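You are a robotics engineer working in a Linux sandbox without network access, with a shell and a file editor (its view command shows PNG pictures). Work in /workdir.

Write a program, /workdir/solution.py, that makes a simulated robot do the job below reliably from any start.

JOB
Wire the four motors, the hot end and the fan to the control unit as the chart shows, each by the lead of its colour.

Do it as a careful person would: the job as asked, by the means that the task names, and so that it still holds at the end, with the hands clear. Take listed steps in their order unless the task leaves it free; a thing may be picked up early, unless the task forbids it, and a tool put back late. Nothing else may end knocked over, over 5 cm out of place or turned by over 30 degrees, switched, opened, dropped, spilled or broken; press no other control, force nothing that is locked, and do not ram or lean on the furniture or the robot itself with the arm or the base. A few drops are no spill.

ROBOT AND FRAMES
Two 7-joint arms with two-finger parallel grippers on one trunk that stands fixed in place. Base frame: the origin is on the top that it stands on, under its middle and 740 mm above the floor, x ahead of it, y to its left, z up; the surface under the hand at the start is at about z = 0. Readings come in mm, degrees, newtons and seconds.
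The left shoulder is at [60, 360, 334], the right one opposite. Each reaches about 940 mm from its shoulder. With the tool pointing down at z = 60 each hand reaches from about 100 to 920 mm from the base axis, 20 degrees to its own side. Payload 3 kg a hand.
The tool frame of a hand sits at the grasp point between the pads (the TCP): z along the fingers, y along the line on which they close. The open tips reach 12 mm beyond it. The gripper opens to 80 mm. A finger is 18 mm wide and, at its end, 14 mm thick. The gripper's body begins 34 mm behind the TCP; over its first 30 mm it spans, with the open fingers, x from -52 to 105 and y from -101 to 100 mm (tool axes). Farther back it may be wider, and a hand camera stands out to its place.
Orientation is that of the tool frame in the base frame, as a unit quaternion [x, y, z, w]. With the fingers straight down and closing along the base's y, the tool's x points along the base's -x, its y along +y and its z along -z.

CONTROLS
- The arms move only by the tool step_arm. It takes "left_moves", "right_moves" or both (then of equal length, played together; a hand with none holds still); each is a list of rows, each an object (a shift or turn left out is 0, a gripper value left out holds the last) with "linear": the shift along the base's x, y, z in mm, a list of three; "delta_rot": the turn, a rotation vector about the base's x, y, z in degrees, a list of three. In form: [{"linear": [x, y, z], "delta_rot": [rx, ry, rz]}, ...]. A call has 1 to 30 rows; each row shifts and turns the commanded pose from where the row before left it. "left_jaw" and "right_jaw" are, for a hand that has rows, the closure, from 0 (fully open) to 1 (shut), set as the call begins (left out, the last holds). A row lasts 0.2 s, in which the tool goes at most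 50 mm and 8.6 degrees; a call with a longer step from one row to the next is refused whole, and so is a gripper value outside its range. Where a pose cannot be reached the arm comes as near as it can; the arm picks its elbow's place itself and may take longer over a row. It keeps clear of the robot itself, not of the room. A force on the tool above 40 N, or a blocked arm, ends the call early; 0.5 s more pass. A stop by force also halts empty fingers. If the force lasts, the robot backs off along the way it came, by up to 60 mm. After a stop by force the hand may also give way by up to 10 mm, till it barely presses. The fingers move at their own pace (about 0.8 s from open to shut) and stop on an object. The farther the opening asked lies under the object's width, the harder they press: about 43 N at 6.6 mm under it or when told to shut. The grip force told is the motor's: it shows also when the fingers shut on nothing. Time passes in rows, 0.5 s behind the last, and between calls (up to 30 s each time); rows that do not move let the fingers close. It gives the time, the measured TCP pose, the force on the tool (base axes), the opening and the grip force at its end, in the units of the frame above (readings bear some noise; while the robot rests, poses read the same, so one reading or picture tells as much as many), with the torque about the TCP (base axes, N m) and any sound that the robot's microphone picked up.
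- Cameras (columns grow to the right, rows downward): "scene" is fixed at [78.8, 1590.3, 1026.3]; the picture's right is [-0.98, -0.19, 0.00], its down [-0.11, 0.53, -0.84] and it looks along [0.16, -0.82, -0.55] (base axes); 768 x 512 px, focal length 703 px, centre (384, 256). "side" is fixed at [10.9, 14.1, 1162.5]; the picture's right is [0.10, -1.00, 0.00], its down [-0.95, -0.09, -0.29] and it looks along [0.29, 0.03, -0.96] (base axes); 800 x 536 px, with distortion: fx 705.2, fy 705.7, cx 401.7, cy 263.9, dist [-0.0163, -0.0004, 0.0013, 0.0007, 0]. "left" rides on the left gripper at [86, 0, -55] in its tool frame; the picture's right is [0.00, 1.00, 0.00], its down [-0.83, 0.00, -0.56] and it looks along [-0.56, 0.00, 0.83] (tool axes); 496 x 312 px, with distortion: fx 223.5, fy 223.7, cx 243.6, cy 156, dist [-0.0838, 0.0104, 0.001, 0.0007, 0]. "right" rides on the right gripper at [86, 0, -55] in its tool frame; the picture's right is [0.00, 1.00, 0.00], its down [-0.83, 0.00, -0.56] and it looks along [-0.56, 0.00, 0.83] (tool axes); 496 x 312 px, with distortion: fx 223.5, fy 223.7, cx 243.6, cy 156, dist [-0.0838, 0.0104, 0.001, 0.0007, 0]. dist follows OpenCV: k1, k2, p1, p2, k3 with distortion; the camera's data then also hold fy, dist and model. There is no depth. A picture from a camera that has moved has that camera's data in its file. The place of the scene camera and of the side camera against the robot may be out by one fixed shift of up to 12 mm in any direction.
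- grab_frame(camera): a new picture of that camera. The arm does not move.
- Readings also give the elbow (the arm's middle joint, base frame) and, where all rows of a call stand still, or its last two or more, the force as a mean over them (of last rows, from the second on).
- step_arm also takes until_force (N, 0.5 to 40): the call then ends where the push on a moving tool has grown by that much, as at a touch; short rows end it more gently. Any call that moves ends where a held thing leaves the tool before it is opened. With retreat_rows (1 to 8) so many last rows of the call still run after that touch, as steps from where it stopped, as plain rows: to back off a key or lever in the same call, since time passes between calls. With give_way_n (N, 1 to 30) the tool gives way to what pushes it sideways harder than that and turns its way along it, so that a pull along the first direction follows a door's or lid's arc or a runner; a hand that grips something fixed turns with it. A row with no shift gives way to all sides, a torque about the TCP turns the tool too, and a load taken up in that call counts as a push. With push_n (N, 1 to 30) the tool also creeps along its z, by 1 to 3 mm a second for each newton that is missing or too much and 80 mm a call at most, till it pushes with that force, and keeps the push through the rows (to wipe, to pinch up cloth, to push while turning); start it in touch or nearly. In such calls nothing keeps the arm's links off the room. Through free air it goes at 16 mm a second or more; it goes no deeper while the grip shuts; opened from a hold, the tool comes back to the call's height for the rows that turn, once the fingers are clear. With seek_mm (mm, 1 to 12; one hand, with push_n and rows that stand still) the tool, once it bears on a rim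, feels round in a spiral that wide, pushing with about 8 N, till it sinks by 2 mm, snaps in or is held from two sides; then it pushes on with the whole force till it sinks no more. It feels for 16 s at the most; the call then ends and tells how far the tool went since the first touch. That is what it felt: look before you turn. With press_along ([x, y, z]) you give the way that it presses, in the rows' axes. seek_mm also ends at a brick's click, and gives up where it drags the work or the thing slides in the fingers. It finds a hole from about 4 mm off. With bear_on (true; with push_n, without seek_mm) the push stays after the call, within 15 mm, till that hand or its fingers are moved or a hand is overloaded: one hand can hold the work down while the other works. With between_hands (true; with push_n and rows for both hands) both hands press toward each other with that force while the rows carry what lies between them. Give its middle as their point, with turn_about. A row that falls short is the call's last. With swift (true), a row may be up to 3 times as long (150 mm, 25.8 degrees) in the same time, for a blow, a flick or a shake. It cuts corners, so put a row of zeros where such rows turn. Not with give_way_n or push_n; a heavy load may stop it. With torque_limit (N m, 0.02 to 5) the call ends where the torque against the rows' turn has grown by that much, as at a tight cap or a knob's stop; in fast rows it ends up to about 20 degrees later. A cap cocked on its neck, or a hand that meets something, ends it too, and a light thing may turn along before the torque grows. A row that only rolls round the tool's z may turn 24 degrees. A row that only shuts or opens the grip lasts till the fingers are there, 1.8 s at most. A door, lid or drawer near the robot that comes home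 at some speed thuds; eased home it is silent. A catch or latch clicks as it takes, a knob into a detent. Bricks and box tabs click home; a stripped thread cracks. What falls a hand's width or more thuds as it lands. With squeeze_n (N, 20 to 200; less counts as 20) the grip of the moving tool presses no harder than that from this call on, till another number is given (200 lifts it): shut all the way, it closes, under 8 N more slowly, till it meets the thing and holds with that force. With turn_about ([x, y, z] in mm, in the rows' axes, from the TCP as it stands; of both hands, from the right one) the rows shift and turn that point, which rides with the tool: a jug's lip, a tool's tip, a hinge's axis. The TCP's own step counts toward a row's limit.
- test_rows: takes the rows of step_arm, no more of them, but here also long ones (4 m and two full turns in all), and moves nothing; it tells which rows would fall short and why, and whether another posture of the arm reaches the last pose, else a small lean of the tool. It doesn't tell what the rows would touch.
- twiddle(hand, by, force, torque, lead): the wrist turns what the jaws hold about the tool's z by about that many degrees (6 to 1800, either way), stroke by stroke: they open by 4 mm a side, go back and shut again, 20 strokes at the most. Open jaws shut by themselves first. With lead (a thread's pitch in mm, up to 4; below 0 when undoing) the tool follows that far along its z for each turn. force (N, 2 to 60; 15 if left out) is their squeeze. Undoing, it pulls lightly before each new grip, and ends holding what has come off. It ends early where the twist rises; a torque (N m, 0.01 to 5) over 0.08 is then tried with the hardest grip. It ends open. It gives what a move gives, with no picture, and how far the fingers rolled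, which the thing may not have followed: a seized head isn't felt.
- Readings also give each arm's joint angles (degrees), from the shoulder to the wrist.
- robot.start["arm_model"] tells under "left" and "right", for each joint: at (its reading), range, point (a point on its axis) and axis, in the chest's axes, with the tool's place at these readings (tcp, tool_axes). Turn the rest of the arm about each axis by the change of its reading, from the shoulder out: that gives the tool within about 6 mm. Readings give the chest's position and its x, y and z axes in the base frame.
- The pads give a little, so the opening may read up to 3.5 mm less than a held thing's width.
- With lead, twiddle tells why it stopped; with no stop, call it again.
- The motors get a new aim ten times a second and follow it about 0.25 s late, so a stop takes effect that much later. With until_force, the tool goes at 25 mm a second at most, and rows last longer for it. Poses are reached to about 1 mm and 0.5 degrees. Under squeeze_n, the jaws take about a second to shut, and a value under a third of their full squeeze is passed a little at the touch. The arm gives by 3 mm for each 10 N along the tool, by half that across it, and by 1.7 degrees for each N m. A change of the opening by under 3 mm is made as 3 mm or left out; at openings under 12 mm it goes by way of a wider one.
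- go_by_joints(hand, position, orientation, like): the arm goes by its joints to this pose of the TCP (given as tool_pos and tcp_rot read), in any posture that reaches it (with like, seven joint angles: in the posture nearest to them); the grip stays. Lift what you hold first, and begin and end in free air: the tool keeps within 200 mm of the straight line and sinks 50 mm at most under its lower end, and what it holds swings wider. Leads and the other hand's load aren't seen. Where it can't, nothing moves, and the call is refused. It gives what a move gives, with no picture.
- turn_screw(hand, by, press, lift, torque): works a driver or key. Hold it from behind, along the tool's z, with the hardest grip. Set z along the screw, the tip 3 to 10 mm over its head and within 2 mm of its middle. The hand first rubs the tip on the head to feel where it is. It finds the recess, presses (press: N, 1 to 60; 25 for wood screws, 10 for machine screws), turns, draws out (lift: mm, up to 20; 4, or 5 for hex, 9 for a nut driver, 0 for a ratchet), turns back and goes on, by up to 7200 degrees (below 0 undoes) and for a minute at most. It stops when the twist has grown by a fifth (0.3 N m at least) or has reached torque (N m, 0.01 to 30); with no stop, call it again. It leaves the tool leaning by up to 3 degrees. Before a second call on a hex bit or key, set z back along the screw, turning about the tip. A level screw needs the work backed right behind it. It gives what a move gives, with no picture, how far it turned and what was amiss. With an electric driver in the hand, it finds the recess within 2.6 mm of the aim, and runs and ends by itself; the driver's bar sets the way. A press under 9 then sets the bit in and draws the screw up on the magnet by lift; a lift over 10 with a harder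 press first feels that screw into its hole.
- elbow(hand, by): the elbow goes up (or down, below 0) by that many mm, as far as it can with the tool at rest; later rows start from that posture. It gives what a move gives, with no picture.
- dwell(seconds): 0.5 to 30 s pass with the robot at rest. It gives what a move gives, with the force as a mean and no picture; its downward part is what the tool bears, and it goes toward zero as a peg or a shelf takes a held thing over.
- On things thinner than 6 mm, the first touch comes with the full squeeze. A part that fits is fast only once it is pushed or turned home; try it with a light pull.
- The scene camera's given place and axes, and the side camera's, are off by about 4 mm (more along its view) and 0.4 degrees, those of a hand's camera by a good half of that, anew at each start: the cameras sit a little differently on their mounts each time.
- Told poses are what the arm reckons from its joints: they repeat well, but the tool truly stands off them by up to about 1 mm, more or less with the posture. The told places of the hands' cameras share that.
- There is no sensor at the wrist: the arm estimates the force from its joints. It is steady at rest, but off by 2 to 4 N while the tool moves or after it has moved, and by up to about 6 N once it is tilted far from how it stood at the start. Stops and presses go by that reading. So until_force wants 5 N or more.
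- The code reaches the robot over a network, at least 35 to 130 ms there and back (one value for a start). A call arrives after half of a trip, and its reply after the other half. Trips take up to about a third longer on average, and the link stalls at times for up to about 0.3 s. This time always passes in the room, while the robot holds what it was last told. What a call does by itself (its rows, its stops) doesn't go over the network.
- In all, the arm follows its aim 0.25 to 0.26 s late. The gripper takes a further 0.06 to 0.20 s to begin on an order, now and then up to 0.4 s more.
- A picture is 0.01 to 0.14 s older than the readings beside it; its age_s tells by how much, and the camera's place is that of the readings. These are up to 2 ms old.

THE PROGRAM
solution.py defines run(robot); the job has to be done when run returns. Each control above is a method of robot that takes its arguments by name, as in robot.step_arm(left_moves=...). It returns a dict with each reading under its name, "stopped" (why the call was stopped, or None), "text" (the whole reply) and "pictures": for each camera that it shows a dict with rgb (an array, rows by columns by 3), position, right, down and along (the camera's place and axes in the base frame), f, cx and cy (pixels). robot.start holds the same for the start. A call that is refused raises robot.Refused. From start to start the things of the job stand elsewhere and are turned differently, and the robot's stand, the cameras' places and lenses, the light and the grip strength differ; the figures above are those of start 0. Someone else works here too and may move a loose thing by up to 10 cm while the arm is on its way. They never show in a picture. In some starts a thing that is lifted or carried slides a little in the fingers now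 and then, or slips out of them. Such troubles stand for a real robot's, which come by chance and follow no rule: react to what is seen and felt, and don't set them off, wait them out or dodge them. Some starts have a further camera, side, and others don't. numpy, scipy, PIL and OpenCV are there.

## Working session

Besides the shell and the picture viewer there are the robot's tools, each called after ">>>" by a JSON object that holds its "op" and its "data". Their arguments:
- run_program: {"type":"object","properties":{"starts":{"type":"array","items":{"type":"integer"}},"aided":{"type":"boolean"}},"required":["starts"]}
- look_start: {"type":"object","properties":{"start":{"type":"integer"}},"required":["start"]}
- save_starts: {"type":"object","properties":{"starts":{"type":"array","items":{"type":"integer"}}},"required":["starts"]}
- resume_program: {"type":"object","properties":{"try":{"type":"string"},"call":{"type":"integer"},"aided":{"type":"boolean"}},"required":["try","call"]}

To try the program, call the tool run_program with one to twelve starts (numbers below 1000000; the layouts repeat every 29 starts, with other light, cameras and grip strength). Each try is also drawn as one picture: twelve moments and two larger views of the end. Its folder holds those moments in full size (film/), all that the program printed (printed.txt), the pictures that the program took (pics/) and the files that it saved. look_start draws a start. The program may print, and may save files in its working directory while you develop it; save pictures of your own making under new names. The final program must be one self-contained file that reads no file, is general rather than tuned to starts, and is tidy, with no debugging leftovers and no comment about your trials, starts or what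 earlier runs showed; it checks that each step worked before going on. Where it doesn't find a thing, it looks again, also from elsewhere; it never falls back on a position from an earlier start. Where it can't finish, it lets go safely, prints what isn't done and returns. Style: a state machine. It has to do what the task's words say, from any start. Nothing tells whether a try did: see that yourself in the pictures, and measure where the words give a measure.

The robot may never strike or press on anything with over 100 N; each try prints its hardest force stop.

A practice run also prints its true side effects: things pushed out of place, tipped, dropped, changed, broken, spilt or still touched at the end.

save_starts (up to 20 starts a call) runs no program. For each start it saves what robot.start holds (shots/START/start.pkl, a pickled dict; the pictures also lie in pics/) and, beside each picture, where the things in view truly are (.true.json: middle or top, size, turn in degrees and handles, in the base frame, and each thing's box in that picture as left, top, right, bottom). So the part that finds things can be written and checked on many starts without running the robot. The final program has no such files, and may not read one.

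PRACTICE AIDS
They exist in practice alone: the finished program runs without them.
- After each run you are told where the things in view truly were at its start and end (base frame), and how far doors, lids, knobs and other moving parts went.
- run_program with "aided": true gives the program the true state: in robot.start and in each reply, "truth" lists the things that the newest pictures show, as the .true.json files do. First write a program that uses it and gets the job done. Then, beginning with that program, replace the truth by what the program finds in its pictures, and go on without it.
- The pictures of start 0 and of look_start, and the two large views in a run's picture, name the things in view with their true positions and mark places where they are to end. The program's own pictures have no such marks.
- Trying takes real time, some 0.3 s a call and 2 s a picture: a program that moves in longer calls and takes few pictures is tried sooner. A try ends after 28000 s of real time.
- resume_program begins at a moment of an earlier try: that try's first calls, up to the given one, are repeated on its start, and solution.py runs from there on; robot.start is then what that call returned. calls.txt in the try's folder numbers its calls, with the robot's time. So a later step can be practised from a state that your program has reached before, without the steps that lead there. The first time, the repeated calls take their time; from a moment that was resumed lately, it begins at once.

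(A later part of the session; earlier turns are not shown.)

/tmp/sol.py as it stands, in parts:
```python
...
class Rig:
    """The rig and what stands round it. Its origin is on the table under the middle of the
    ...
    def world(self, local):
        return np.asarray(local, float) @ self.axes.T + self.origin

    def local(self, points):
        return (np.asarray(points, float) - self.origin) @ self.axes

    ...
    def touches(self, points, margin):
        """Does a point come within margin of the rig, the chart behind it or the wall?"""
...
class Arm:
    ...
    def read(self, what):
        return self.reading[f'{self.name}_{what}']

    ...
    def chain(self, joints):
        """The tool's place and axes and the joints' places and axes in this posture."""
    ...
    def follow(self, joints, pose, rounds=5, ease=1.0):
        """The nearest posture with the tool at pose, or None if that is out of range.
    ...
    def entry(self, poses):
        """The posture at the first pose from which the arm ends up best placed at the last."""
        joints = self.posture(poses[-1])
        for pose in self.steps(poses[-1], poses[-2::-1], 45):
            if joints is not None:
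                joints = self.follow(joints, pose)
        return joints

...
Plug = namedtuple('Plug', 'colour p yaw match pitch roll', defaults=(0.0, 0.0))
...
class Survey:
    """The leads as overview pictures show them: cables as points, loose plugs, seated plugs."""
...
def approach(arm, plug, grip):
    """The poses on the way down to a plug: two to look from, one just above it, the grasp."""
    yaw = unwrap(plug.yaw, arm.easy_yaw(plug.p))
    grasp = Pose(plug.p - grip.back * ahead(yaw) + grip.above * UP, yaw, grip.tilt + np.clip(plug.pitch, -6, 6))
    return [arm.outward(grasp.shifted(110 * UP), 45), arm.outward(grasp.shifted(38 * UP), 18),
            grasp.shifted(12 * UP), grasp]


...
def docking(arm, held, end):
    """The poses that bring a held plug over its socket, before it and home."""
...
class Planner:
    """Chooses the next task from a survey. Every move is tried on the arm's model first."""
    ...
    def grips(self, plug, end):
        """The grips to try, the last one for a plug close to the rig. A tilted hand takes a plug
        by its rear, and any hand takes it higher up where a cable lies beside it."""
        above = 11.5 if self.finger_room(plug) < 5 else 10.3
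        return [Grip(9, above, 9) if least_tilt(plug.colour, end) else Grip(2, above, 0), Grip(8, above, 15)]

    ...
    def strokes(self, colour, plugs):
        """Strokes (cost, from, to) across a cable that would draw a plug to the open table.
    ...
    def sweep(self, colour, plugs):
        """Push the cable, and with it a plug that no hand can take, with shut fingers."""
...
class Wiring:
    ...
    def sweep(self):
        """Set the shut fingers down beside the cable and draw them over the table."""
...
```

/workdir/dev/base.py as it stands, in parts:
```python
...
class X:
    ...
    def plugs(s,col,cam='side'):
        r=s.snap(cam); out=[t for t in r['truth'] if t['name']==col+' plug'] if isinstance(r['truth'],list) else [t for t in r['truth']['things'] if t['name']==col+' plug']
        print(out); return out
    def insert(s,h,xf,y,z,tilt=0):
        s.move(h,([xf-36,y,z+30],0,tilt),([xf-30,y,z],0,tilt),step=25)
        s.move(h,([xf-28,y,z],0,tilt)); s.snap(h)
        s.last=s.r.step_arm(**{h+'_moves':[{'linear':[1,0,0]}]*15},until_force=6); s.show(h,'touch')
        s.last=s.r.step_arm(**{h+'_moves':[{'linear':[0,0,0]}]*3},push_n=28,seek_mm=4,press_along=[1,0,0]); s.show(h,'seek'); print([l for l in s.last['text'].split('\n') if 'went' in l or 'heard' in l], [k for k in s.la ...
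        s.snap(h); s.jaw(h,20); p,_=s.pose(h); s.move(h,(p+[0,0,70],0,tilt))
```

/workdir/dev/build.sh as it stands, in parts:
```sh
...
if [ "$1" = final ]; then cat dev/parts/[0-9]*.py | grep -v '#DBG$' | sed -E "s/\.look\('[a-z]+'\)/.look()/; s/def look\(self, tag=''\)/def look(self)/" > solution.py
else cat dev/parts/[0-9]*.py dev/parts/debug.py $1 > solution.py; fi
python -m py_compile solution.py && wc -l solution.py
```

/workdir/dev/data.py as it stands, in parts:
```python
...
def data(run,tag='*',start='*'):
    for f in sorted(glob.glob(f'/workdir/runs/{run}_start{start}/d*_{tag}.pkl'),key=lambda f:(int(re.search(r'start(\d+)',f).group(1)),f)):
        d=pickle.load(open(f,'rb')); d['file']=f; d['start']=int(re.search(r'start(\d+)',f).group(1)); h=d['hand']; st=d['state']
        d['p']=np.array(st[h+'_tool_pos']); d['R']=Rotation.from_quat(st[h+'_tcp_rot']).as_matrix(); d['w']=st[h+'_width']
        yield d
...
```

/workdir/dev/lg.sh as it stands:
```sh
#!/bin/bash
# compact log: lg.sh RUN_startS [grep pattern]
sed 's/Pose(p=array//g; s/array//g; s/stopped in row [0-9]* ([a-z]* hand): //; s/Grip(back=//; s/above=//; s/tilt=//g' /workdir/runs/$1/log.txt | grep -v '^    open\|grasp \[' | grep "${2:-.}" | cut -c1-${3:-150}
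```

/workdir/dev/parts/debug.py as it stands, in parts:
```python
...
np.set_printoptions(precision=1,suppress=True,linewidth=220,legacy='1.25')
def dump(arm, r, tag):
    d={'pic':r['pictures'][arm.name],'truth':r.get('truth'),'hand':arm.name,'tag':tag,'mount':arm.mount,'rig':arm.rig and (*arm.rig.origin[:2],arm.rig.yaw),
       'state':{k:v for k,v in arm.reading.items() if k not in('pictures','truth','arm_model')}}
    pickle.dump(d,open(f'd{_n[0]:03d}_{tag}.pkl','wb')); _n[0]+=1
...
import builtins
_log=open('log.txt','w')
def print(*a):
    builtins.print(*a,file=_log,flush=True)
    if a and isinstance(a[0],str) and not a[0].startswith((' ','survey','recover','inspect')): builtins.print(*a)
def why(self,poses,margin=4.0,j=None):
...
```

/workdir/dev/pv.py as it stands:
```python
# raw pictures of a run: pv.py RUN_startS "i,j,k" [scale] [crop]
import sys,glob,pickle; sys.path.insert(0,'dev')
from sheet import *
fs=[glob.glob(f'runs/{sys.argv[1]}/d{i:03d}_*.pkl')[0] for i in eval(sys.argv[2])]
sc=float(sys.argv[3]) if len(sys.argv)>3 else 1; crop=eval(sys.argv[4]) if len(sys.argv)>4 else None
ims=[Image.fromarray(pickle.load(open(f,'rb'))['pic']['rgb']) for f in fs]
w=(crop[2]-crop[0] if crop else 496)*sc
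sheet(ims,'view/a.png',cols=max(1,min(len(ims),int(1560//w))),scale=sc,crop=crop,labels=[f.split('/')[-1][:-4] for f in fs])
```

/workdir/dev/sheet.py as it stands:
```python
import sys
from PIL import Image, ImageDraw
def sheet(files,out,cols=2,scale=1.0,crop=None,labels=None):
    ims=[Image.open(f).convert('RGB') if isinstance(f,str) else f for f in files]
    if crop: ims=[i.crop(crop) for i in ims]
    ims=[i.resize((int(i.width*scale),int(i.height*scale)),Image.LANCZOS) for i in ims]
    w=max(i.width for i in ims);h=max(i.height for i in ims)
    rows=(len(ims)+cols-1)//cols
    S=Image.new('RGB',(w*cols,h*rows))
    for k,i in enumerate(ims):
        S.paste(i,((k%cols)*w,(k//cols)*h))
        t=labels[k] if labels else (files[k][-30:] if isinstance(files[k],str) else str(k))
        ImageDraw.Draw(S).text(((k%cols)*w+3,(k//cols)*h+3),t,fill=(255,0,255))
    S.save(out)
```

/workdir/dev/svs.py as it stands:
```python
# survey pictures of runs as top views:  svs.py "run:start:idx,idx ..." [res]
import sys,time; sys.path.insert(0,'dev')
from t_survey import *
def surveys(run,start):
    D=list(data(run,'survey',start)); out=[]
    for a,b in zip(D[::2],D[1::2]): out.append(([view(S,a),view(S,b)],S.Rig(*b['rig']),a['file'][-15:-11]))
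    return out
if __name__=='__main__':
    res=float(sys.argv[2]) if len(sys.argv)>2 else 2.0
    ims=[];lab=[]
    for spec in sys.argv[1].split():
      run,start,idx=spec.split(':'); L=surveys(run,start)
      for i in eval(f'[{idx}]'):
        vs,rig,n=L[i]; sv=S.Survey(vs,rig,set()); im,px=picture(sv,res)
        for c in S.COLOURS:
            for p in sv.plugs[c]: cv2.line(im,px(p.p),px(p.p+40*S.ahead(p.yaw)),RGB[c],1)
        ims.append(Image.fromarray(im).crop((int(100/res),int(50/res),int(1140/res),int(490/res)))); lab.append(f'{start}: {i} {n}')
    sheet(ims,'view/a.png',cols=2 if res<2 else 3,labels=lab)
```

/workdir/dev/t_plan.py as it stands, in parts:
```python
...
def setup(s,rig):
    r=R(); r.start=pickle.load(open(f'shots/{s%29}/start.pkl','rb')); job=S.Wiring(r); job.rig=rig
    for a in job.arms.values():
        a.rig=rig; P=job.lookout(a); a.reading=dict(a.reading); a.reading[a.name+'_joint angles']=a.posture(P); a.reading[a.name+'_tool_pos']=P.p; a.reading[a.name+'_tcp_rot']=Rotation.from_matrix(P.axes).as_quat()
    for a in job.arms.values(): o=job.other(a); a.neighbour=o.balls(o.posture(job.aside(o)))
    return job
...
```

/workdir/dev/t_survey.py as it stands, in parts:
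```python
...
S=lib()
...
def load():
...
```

View /workdir/view/a.png

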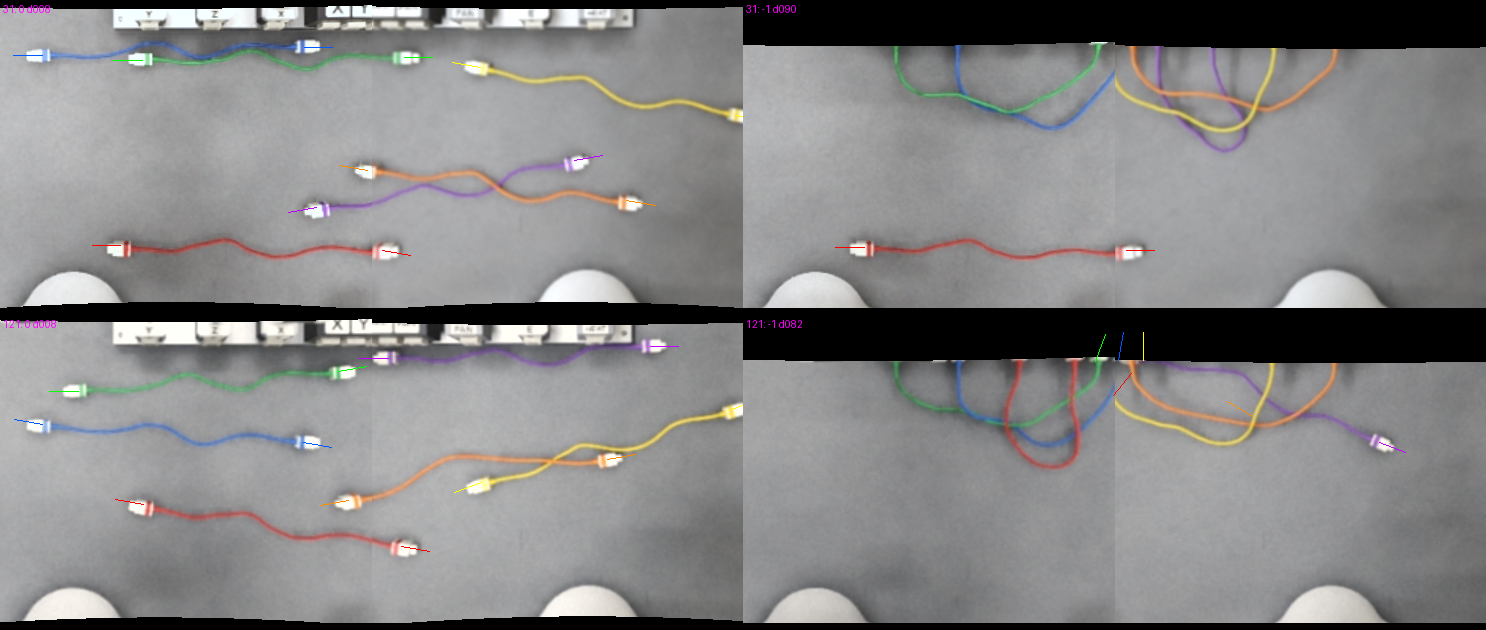

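```bash
cd /workdir && dev/lg.sh 023_start31 . 200 | sed -n 8,22p; python dev/pv.py 023_start31 "12,13,16,17" 1.5 "(100,60,400,312)"; ls runs/023_start31 | sed -n 1,30p | tr '\n' ' '; tail -3 runs/023_start31/printed.txt
```

```text
  sweep [447.  -28.7  15.8] 0 13 [303.  -28.6  14. ]
    swept [303.4 -28.3  14.7] -0.0 0.2 F [1.4, 0.1, 0.0] w 0.0  
survey t 54.7 real 42 d 10 seated 0
  options [(88, 'purple', 'r', 'device'), (106, 'green', 'l', 'device'), (316, 'blue', 'l', 'device'), (418, 'orange', 'r', 'device'), (421, 'red', 'l', 'sweep'), (557, 'yellow', 'r', 'device')]
  plan right purple device 88 (([220.,  16.]), 100.0) 9, 10.3, 9)
  plug [220.5  18.1   4.9] [98.  1. -1.] 0.55
  held [  7.3  -0.2 -11.9] [-0.1 -0.2 -0.3] [ 0.1 -9.1] 0.63 15.1 [1.0, 0.2, -1.0]
  held [  7.   -0.4 -11.9] [-0.3 -0.3 -0.1] [ 0.5 -9.1] 0.63 15.1 [0.2, -0.2, 0.1]
Setback: the purple plug sits askew in the fingers
recover t 86.6 real 81 d 16 seated 0
survey t 96.6 real 95 d 16 seated 0
  options [(79, 'purple', 'r', 'device'), (104, 'green', 'l', 'device'), (309, 'blue', 'l', 'device'), (432, 'orange', 'r', 'device'), (558, 'yellow', 'r', 'device')]
  plan right purple device 79 (([206.,  39.]), 60.0) 9, 10.3, 9)
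  plug [207.   40.    4.6] [64.  0. -1.] 0.55
  held [  6.6   0.1 -10.9] [-0.1  0.1 -0.1] [ 0.4 -9. ] 0.63 15.1 [-0.3, 1.1, 1.4]
calls.txt d000_first.pkl d001_first.pkl d002_first.pkl d003_first.pkl d004_rig.pkl d005_rig.pkl d006_rig.pkl d007_rig.pkl d008_survey.pkl d009_survey.pkl d010_survey.pkl d011_survey.pkl d012_high.pkl d013_low.pkl d014_held.pkl d015_held.pkl d016_survey.pkl d017_survey.pkl d018_high.pkl d019_low.pkl d020_held.pkl d021_held.pkl d022_survey.pkl d023_survey.pkl d024_high.pkl d025_low.pkl d026_held.pkl d027_held.pkl d028_survey.pkl Setback: the right arm did not arrive: out of reach
finish t 630.5 real 742 d 92 seated 10
Not done: red lead at the motor X, red lead at the control unit
```

```bash
cd /workdir && cat dev/t_survey.py dev/data.py; cat > /tmp/lay.py <<'E'
import json,glob,numpy as np
for s in range(29):
    T={}
    for f in glob.glob(f'/workdir/shots/{s}/pics/*.true.json'):
        d=json.load(open(f))
        if s==0 and 'side' in f: print(str(d)[:600])
E
python /tmp/lay.py
```

```text
import sys,time; sys.path.insert(0,'dev')
from data import *; import cv2, collections
S=lib()
RGB={'red':(255,0,0),'green':(0,255,0),'blue':(0,90,255),'yellow':(255,255,0),'orange':(255,140,0),'purple':(190,0,255)}
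def picture(sv,res=2):
    vs=sv.views; y0=sv.rig.origin[1]
    xs=np.arange(560,80,-res); ys=np.arange(y0+620,y0-620,-res)
    P=S.lattice(xs,ys,[3]).reshape(len(xs),len(ys),3)
    a=[np.where(v.shows(P)[...,None],v.sample(v.rgb,P),0) for v in vs]
    im=np.clip(np.where((P[...,1]>y0)[...,None],a[0],a[1]),0,255).astype(np.uint8).copy()
    px=lambda p:(int((ys[0]-p[1])/res),int((xs[0]-p[0])/res))
    return im,px
def load():
    import os
    if os.path.exists('/tmp/sv.pkl'): return pickle.load(open('/tmp/sv.pkl','rb'))
    mounts(S); V=collections.defaultdict(list); R=collections.defaultdict(list)
    for d in data('011','survey'): V[d['start']].append(view(S,d))
    for d in data('011','rig'): R[d['start']].append(view(S,d))
    out={}
    for s in V:
        rig=max((S.spot_unit(v) for v in [view(S,d) for d in data('011','first',s)]),key=lambda f:f[0])[1]
        out[s]=(V[s],S.fit_rig(R[s],rig)[1])
    pickle.dump(out,open('/tmp/sv.pkl','wb')); return out
if __name__=='__main__':
    ims=[];L=[]
    for s,(vs,rig) in load().items():
        t=time.time(); sv=S.Survey(vs,rig,set()); print(s,rig.origin,round(time.time()-t,1),sv.breaks,[len(p) for p in sv.plugs.values()],[sv.shows_seated(c,e) for c in S.COLOURS for e in S.ENDS].count(True))
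        im,px=picture(sv,1.6)
        for c in S.COLOURS:
            for p in sv.plugs[c]: cv2.line(im,px(p.p),px(p.p+40*S.ahead(p.yaw)),RGB[c],1)
        ims.append(Image.fromarray(im)); L.append(str(s))
    sheet(ims,'view/a.png',cols=2,labels=L)
import pickle,glob,sys,re,numpy as np,importlib.util
from scipy.spatial.transform import Rotation
sys.path.insert(0,'/workdir/dev')
from sheet import *
np.set_printoptions(precision=2,suppress=True,linewidth=200)
def lib():
    src=''.join(open(f).read() for f in sorted(glob.glob('/workdir/dev/parts/[0-9]*.py')))
    open('/tmp/sol.py','w').write(src)
    spec=importlib.util.spec_from_file_location('sol','/tmp/sol.py'); m=importlib.util.module_from_spec(spec); sys.modules['sol']=m; spec.loader.exec_module(m); return m
def data(run,tag='*',start='*'):
    for f in sorted(glob.glob(f'/workdir/runs/{run}_start{start}/d*_{tag}.pkl'),key=lambda f:(int(re.search(r'start(\d+)',f).group(1)),f)):
        d=pickle.load(open(f,'rb')); d['file']=f; d['start']=int(re.search(r'start(\d+)',f).group(1)); h=d['hand']; st=d['state']
        d['p']=np.array(st[h+'_tool_pos']); d['R']=Rotation.from_quat(st[h+'_tcp_rot']).as_matrix(); d['w']=st[h+'_width']
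        yield d
def things(d):
    t=d['truth']; return t['things'] if isinstance(t,dict) else t
_M={}
def mounts(S,run='011'):
    import collections,os
    R=collections.defaultdict(list)
    for d in data(run):
        if d['tag'] in('first','survey'): R[d['start'],d['hand']].append((S.View(d['pic']),d['p'],d['R']))
    for k,v in R.items(): _M[k]=S.fit_mount(v)
    return _M
def view(S,d): return S.View(d['pic'],d['R']@(d['mount'] if 'mount' in d else _M[d['start'],d['hand']]))
def cam(d):
    c=dict(d['pic']); c['position']=np.array(c['position'])+d['R']@_M[d['start'],d['hand']]; return c
{'time_s': 0.0, 'things': [{'name': 'red lead', 'centre': [380.0, 377.0, 3.0], 'corners': [[333.0, 534.0, 6.0], [333.0, 534.0, 6.0], [419.0, 217.0, 6.0], [419.0, 217.0, 6.0]], 'top_z': 6.0, 'box': [118, 222, 306, 254]}, {'name': 'red plug', 'centre': [424.0, 200.0, 6.0], 'size': [16.0, 11.0, 40.0], 'yaw': -166.0, 'tilt': 90, 'foot_top_z': [0.0, 11.0], 'box': [306, 216, 330, 228]}, {'name': 'red plug', 'centre': [328.0, 552.0, 6.0], 'size': [16.0, 11.0, 40.0], 'yaw': 17.0, 'tilt': 90, 'foot_top_z': [0.0, 11.0], 'box': [95, 249, 119, 262]}, {'name': 'green lead', 'centre': [343.0, 344.0, 4.0], '
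```

```bash
cd /workdir && cat > dev/t_x.py <<'E'
import sys; sys.path.insert(0,'dev')
from t_plan import *
from svs import surveys
exec(open('dev/parts/debug.py').read().split("_log=open")[0].split('def dump')[0]); src=open('dev/parts/debug.py').read(); exec(src[src.index('def why'):],S.__dict__)
d=[d for d in data('023','held',31)][1]
rig=S.Rig(*d['rig']); job=setup(31,rig); a=job.arms['right']; j=np.array(d['state']['right_joint angles']); print(j,a.limits)
held=S.Plug('purple',np.array([7,-.4,-11.9]),0,1,-9.1); dock=S.docking(a,held,'device'); print(dock, S.why(a,dock[1:],1,j))
print(a.chain(j)[0]-d['p'])
jj=a.follow(j,dock[2]); tcp,ax,_,_=a.chain(jj); H=rig.local(tcp+a.HULL@ax.T); print([ (a.HULL[i],H[i]) for i in range(len(H)) if rig.touches(rig.world(H[i:i+1]),1)])
# start 31 end
vs,rig,n=surveys('023',31)[-6]; job=setup(31,rig); ALL={(c,e) for c in S.COLOURS for e in S.ENDS}; seated={x for x in ALL if x[0]!='red'}
sv=S.Survey(vs,rig,seated); pl=S.Planner(sv,job.arms,seated,[],[]); print(n,sv.plugs['red'],len(sv.cables['red']))
st=list(pl.strokes('red',sv.plugs['red'])); print(len(st)); print(pl.sweep('red',sv.plugs['red']))
for p in sv.plugs['red']:
  for a in job.arms.values():
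    for g in pl.grips(p,'device'):
      down=S.approach(a,p,g); print(a.name,S.why(a,down,4,a.entry(down)))
E
python dev/t_x.py
```

```text
[-136.7  -17.6  164.9  161.3   10.    -9.1   19.5] [[-164.  -99. -164.    6. -164.  -33. -209.]
 [ 164.   99.  164.  174.  164.  179.  119.]]
[Pose(p=array([ 421.5, -210.3,  101.3]), yaw=-0.06213708084624301, tilt=12.0), Pose(p=array([ 421.5, -210.3,   46.3]), yaw=-0.06213708084624301, tilt=12.0), Pose(p=array([ 445.5, -210.3,   46.3]), yaw=-0.06213708084624301, tilt=12.0)] ('ik', array([ 422., -210.,   46.]), 0, 12, 391, array([-137.,  -18.,  165.,  161.,   10.,   -9.,   20.]))
[-0.4 -0.  -0.4]Traceback (most recent call last):
  File "/workdir/dev/t_x.py", line 9, in <module>
    jj=a.follow(j,dock[2]); tcp,ax,_,_=a.chain(jj); H=rig.local(tcp+a.HULL@ax.T); print([ (a.HULL[i],H[i]) for i in range(len(H)) if rig.touches(rig.world(H[i:i+1]),1)])
                                       ~~~~~~~^^^^
  File "/tmp/sol.py", line 187, in chain
    turns = Rotation.from_rotvec(self.hinges * np.radians(joints - self.rest)[:, None])
                                                          ~~~~~~~^~~~~~~~~~~
TypeError: unsupported operand type(s) for -: 'NoneType' and 'float'
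```

View /workdir/start0/pics/000_scene.png

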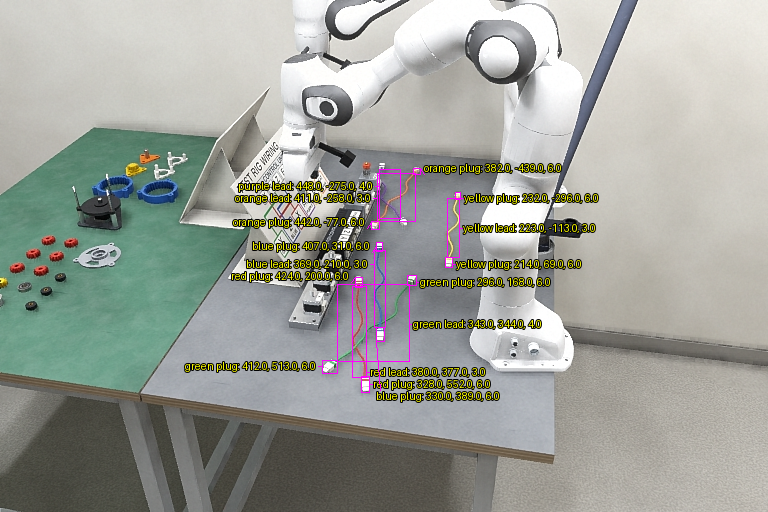

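```bash
cd /workdir && sed -i '/^d=\[d for/,/^jj=a.follow/d' dev/t_x.py && python dev/t_x.py
```

```text
d080 [Plug(colour='red', p=array([167. , 290.3,   5.5]), yaw=90.0, match=0.6091131567955017, pitch=0.0, roll=0.0), Plug(colour='red', p=array([159. , -76.7,   5.5]), yaw=-90.0, match=0.5056872963905334, pitch=0.0, roll=0.0)] 801
5160
None
left ('start', Pose(p=array([204.4, 263.3, 125.8]), yaw=90.00000000000003, tilt=0.0))
left ('start', Pose(p=array([203.4, 255.9, 125.8]), yaw=90.00000000000003, tilt=15.0))
right ('other arm', array([-298.,  349.,  126.]), 90, 0, array([-365.,  -60.,  552.]), array([ 81.,  33.,   0., 103.,   0.,  44.,  -9.]))
right ('other arm', array([-298.,  343.,  126.]), 90, 15, array([-359.,  -79.,  570.]), array([ 77.,  29.,   4., 116.,   2.,  20., -12.]))
left ('hit', array([-306.,  -14.,  126.]), -90, 0, array([-380.,  310.,  640.]), array([ 77.,   6.,   0., 148.,   0.,  26., -13.]))
left ('hit', array([-306.,   -8.,  126.]), -90, 15, array([-371.,  320.,  643.]), array([ 48.,   5.,  30., 158.,  12.,   4., -24.]))
right ('hit', array([-292.,   26.,  126.]), 270, 0, array([-393., -264.,  658.]), array([  71.,   -8.,    0.,  166.,    0.,   22., -199.]))
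right ('hit', array([-292.,   34.,  126.]), 270, 15, array([-383., -232.,  653.]), array([  73.,   -2.,   -1.,  155.,   -7.,   42., -192.]))
```

```bash
cd /workdir && cat > /tmp/post.py <<'E'
import sys,json,numpy as np,pickle; sys.path.insert(0,'dev')
from sheet import *
from PIL import ImageDraw
ims=[];L=[]
for s in range(0,29):
    st=pickle.load(open(f'shots/{s}/start.pkl','rb')); p=st['pictures']['scene']
    def px(P):
        d=np.array(P)-p['position']; z=d@p['along']; return (p['cx']+p['f']*(d@p['right'])/z,p['cy']+p['f']*(d@p['down'])/z)
    print(s,np.round(p['position']),end=' ')
    if s%4: continue
    im=Image.fromarray(p['rgb']); c=px([0,0,100]); box=(int(c[0]-80),int(c[1]-80),int(c[0]+80),int(c[1]+80)); im=im.crop(box).resize((400,400),Image.BICUBIC); d=ImageDraw.Draw(im)
    for z in (0,50,100,200):
        q=[tuple((np.array(px([x,y,z]))-box[:2])*2.5) for x,y in [(85,-60),(85,60),(0,60),(0,-60),(85,-60)]]; d.line(q,fill=(255,0,0))
    ims.append(im);L.append(str(s))
sheet(ims,'view/a.png',cols=4,labels=L)
E
python /tmp/post.py; dev/lg.sh 023_start31 . 260 | grep -B2 -A1 'out of reach'; grep -h 'plan' runs/02*/log.txt | awk '{print $4}' | sort | uniq -c
```

```text
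0 [  79. 1590. 1026.] 1 [ 558. 1190. 1181.] 2 [962. 326. 812.] 3 [516. 763. 650.] 4 [ 65. 800. 713.] 5 [466. 726. 721.] 6 [1445.   52. 1509.] 7 [ 33. 709. 889.] 8 [-94.   8. 879.] 9 [254. 932. 673.] 10 [454. 864. 687.] 11 [ 241. 1399. 1032.] 12 [399. 864. 795.] 13 [ 721. 1024.  849.] 14 [204. 838. 726.] 15 [-92. -10. 881.] 16 [213. 808. 851.] 17 [430. 659. 726.] 18 [946.  17. 929.] 19 [408. 742. 716.] 20 [354. 768. 856.] 21 [ 302. 1004. 1044.] 22 [968. 363. 852.] 23 [  28. 1287. 1221.] 24 [395. 694. 818.] 25 [ 10. 851. 683.] 26 [244. 771. 806.] 27 [ 39. 733. 906.] 28 [1428.  198. 1460.]   options []
survey t 571.1 real 690 d 82 seated 10
Setback: the right arm did not arrive: out of reach
recover t 590.3 real 705 d 84 seated 10
survey t 594.9 real 709 d 84 seated 10
Setback: the right arm did not arrive: out of reach
recover t 612.7 real 723 d 86 seated 10
     52 device
      6 shift
     27 sweep
     52 unit
```

View /workdir/view/a.png

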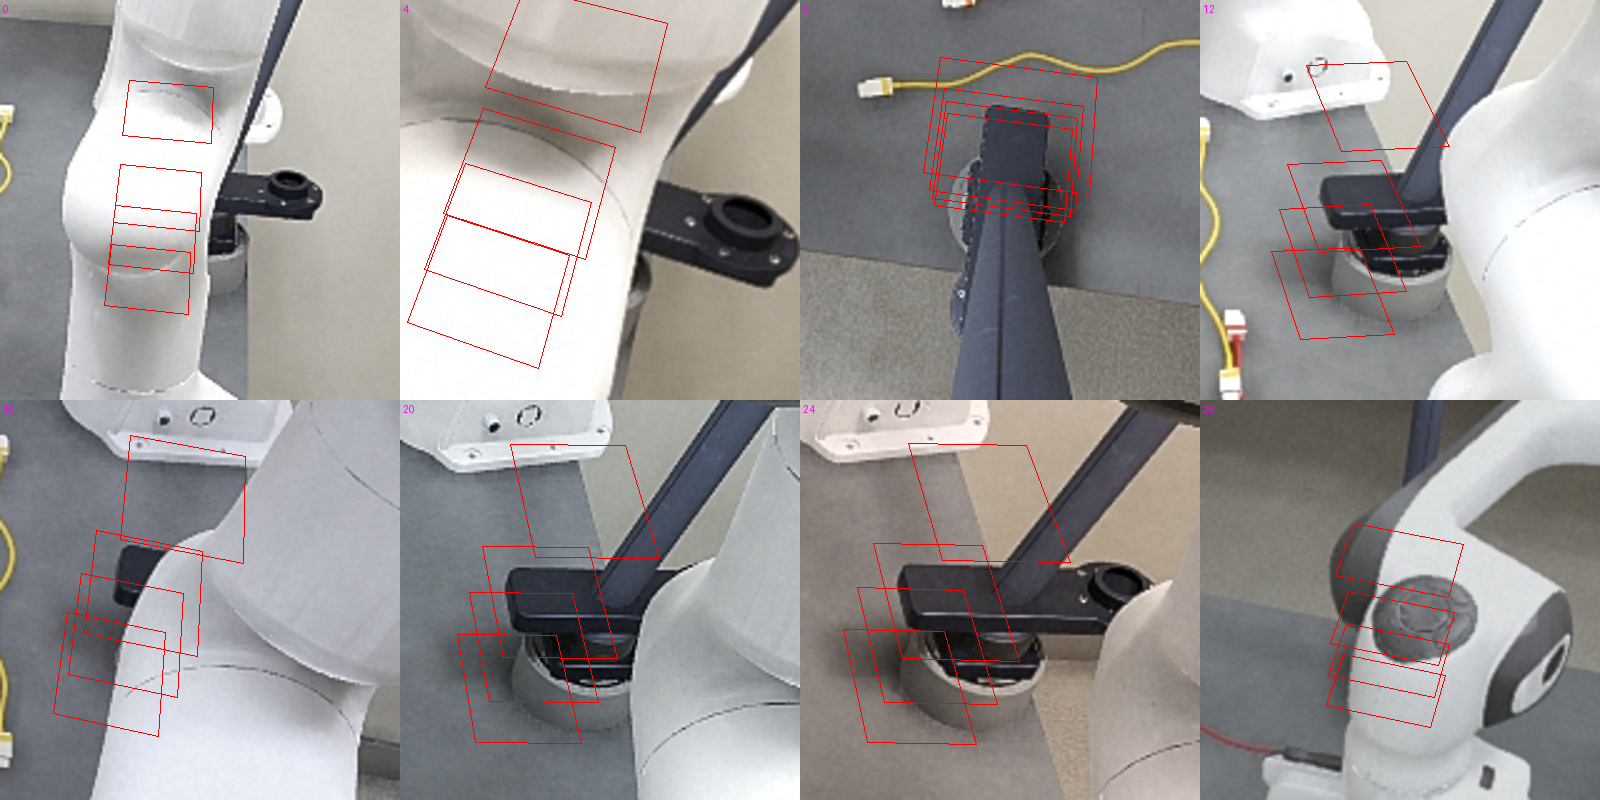

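```bash
cd /workdir && awk '{t=$0} /57[0-9]\.|58[0-9]\.|590\./{print substr(t,1,260)}' runs/023_start31/calls.txt | tail -22
```

```text
309 571.1 s go_by_joints
310 571.1 s grab_frame
311 571.2 s grab_frame
312 575.1 s go_by_joints
313 576.3 s go_by_joints
314 576.4 s grab_frame
315 576.5 s grab_frame
316 579.5 s go_by_joints
317 580.5 s step_arm
318 583.0 s go_by_joints
319 584.1 s step_arm
320 585.9 s step_arm
321 590.3 s step_arm
```

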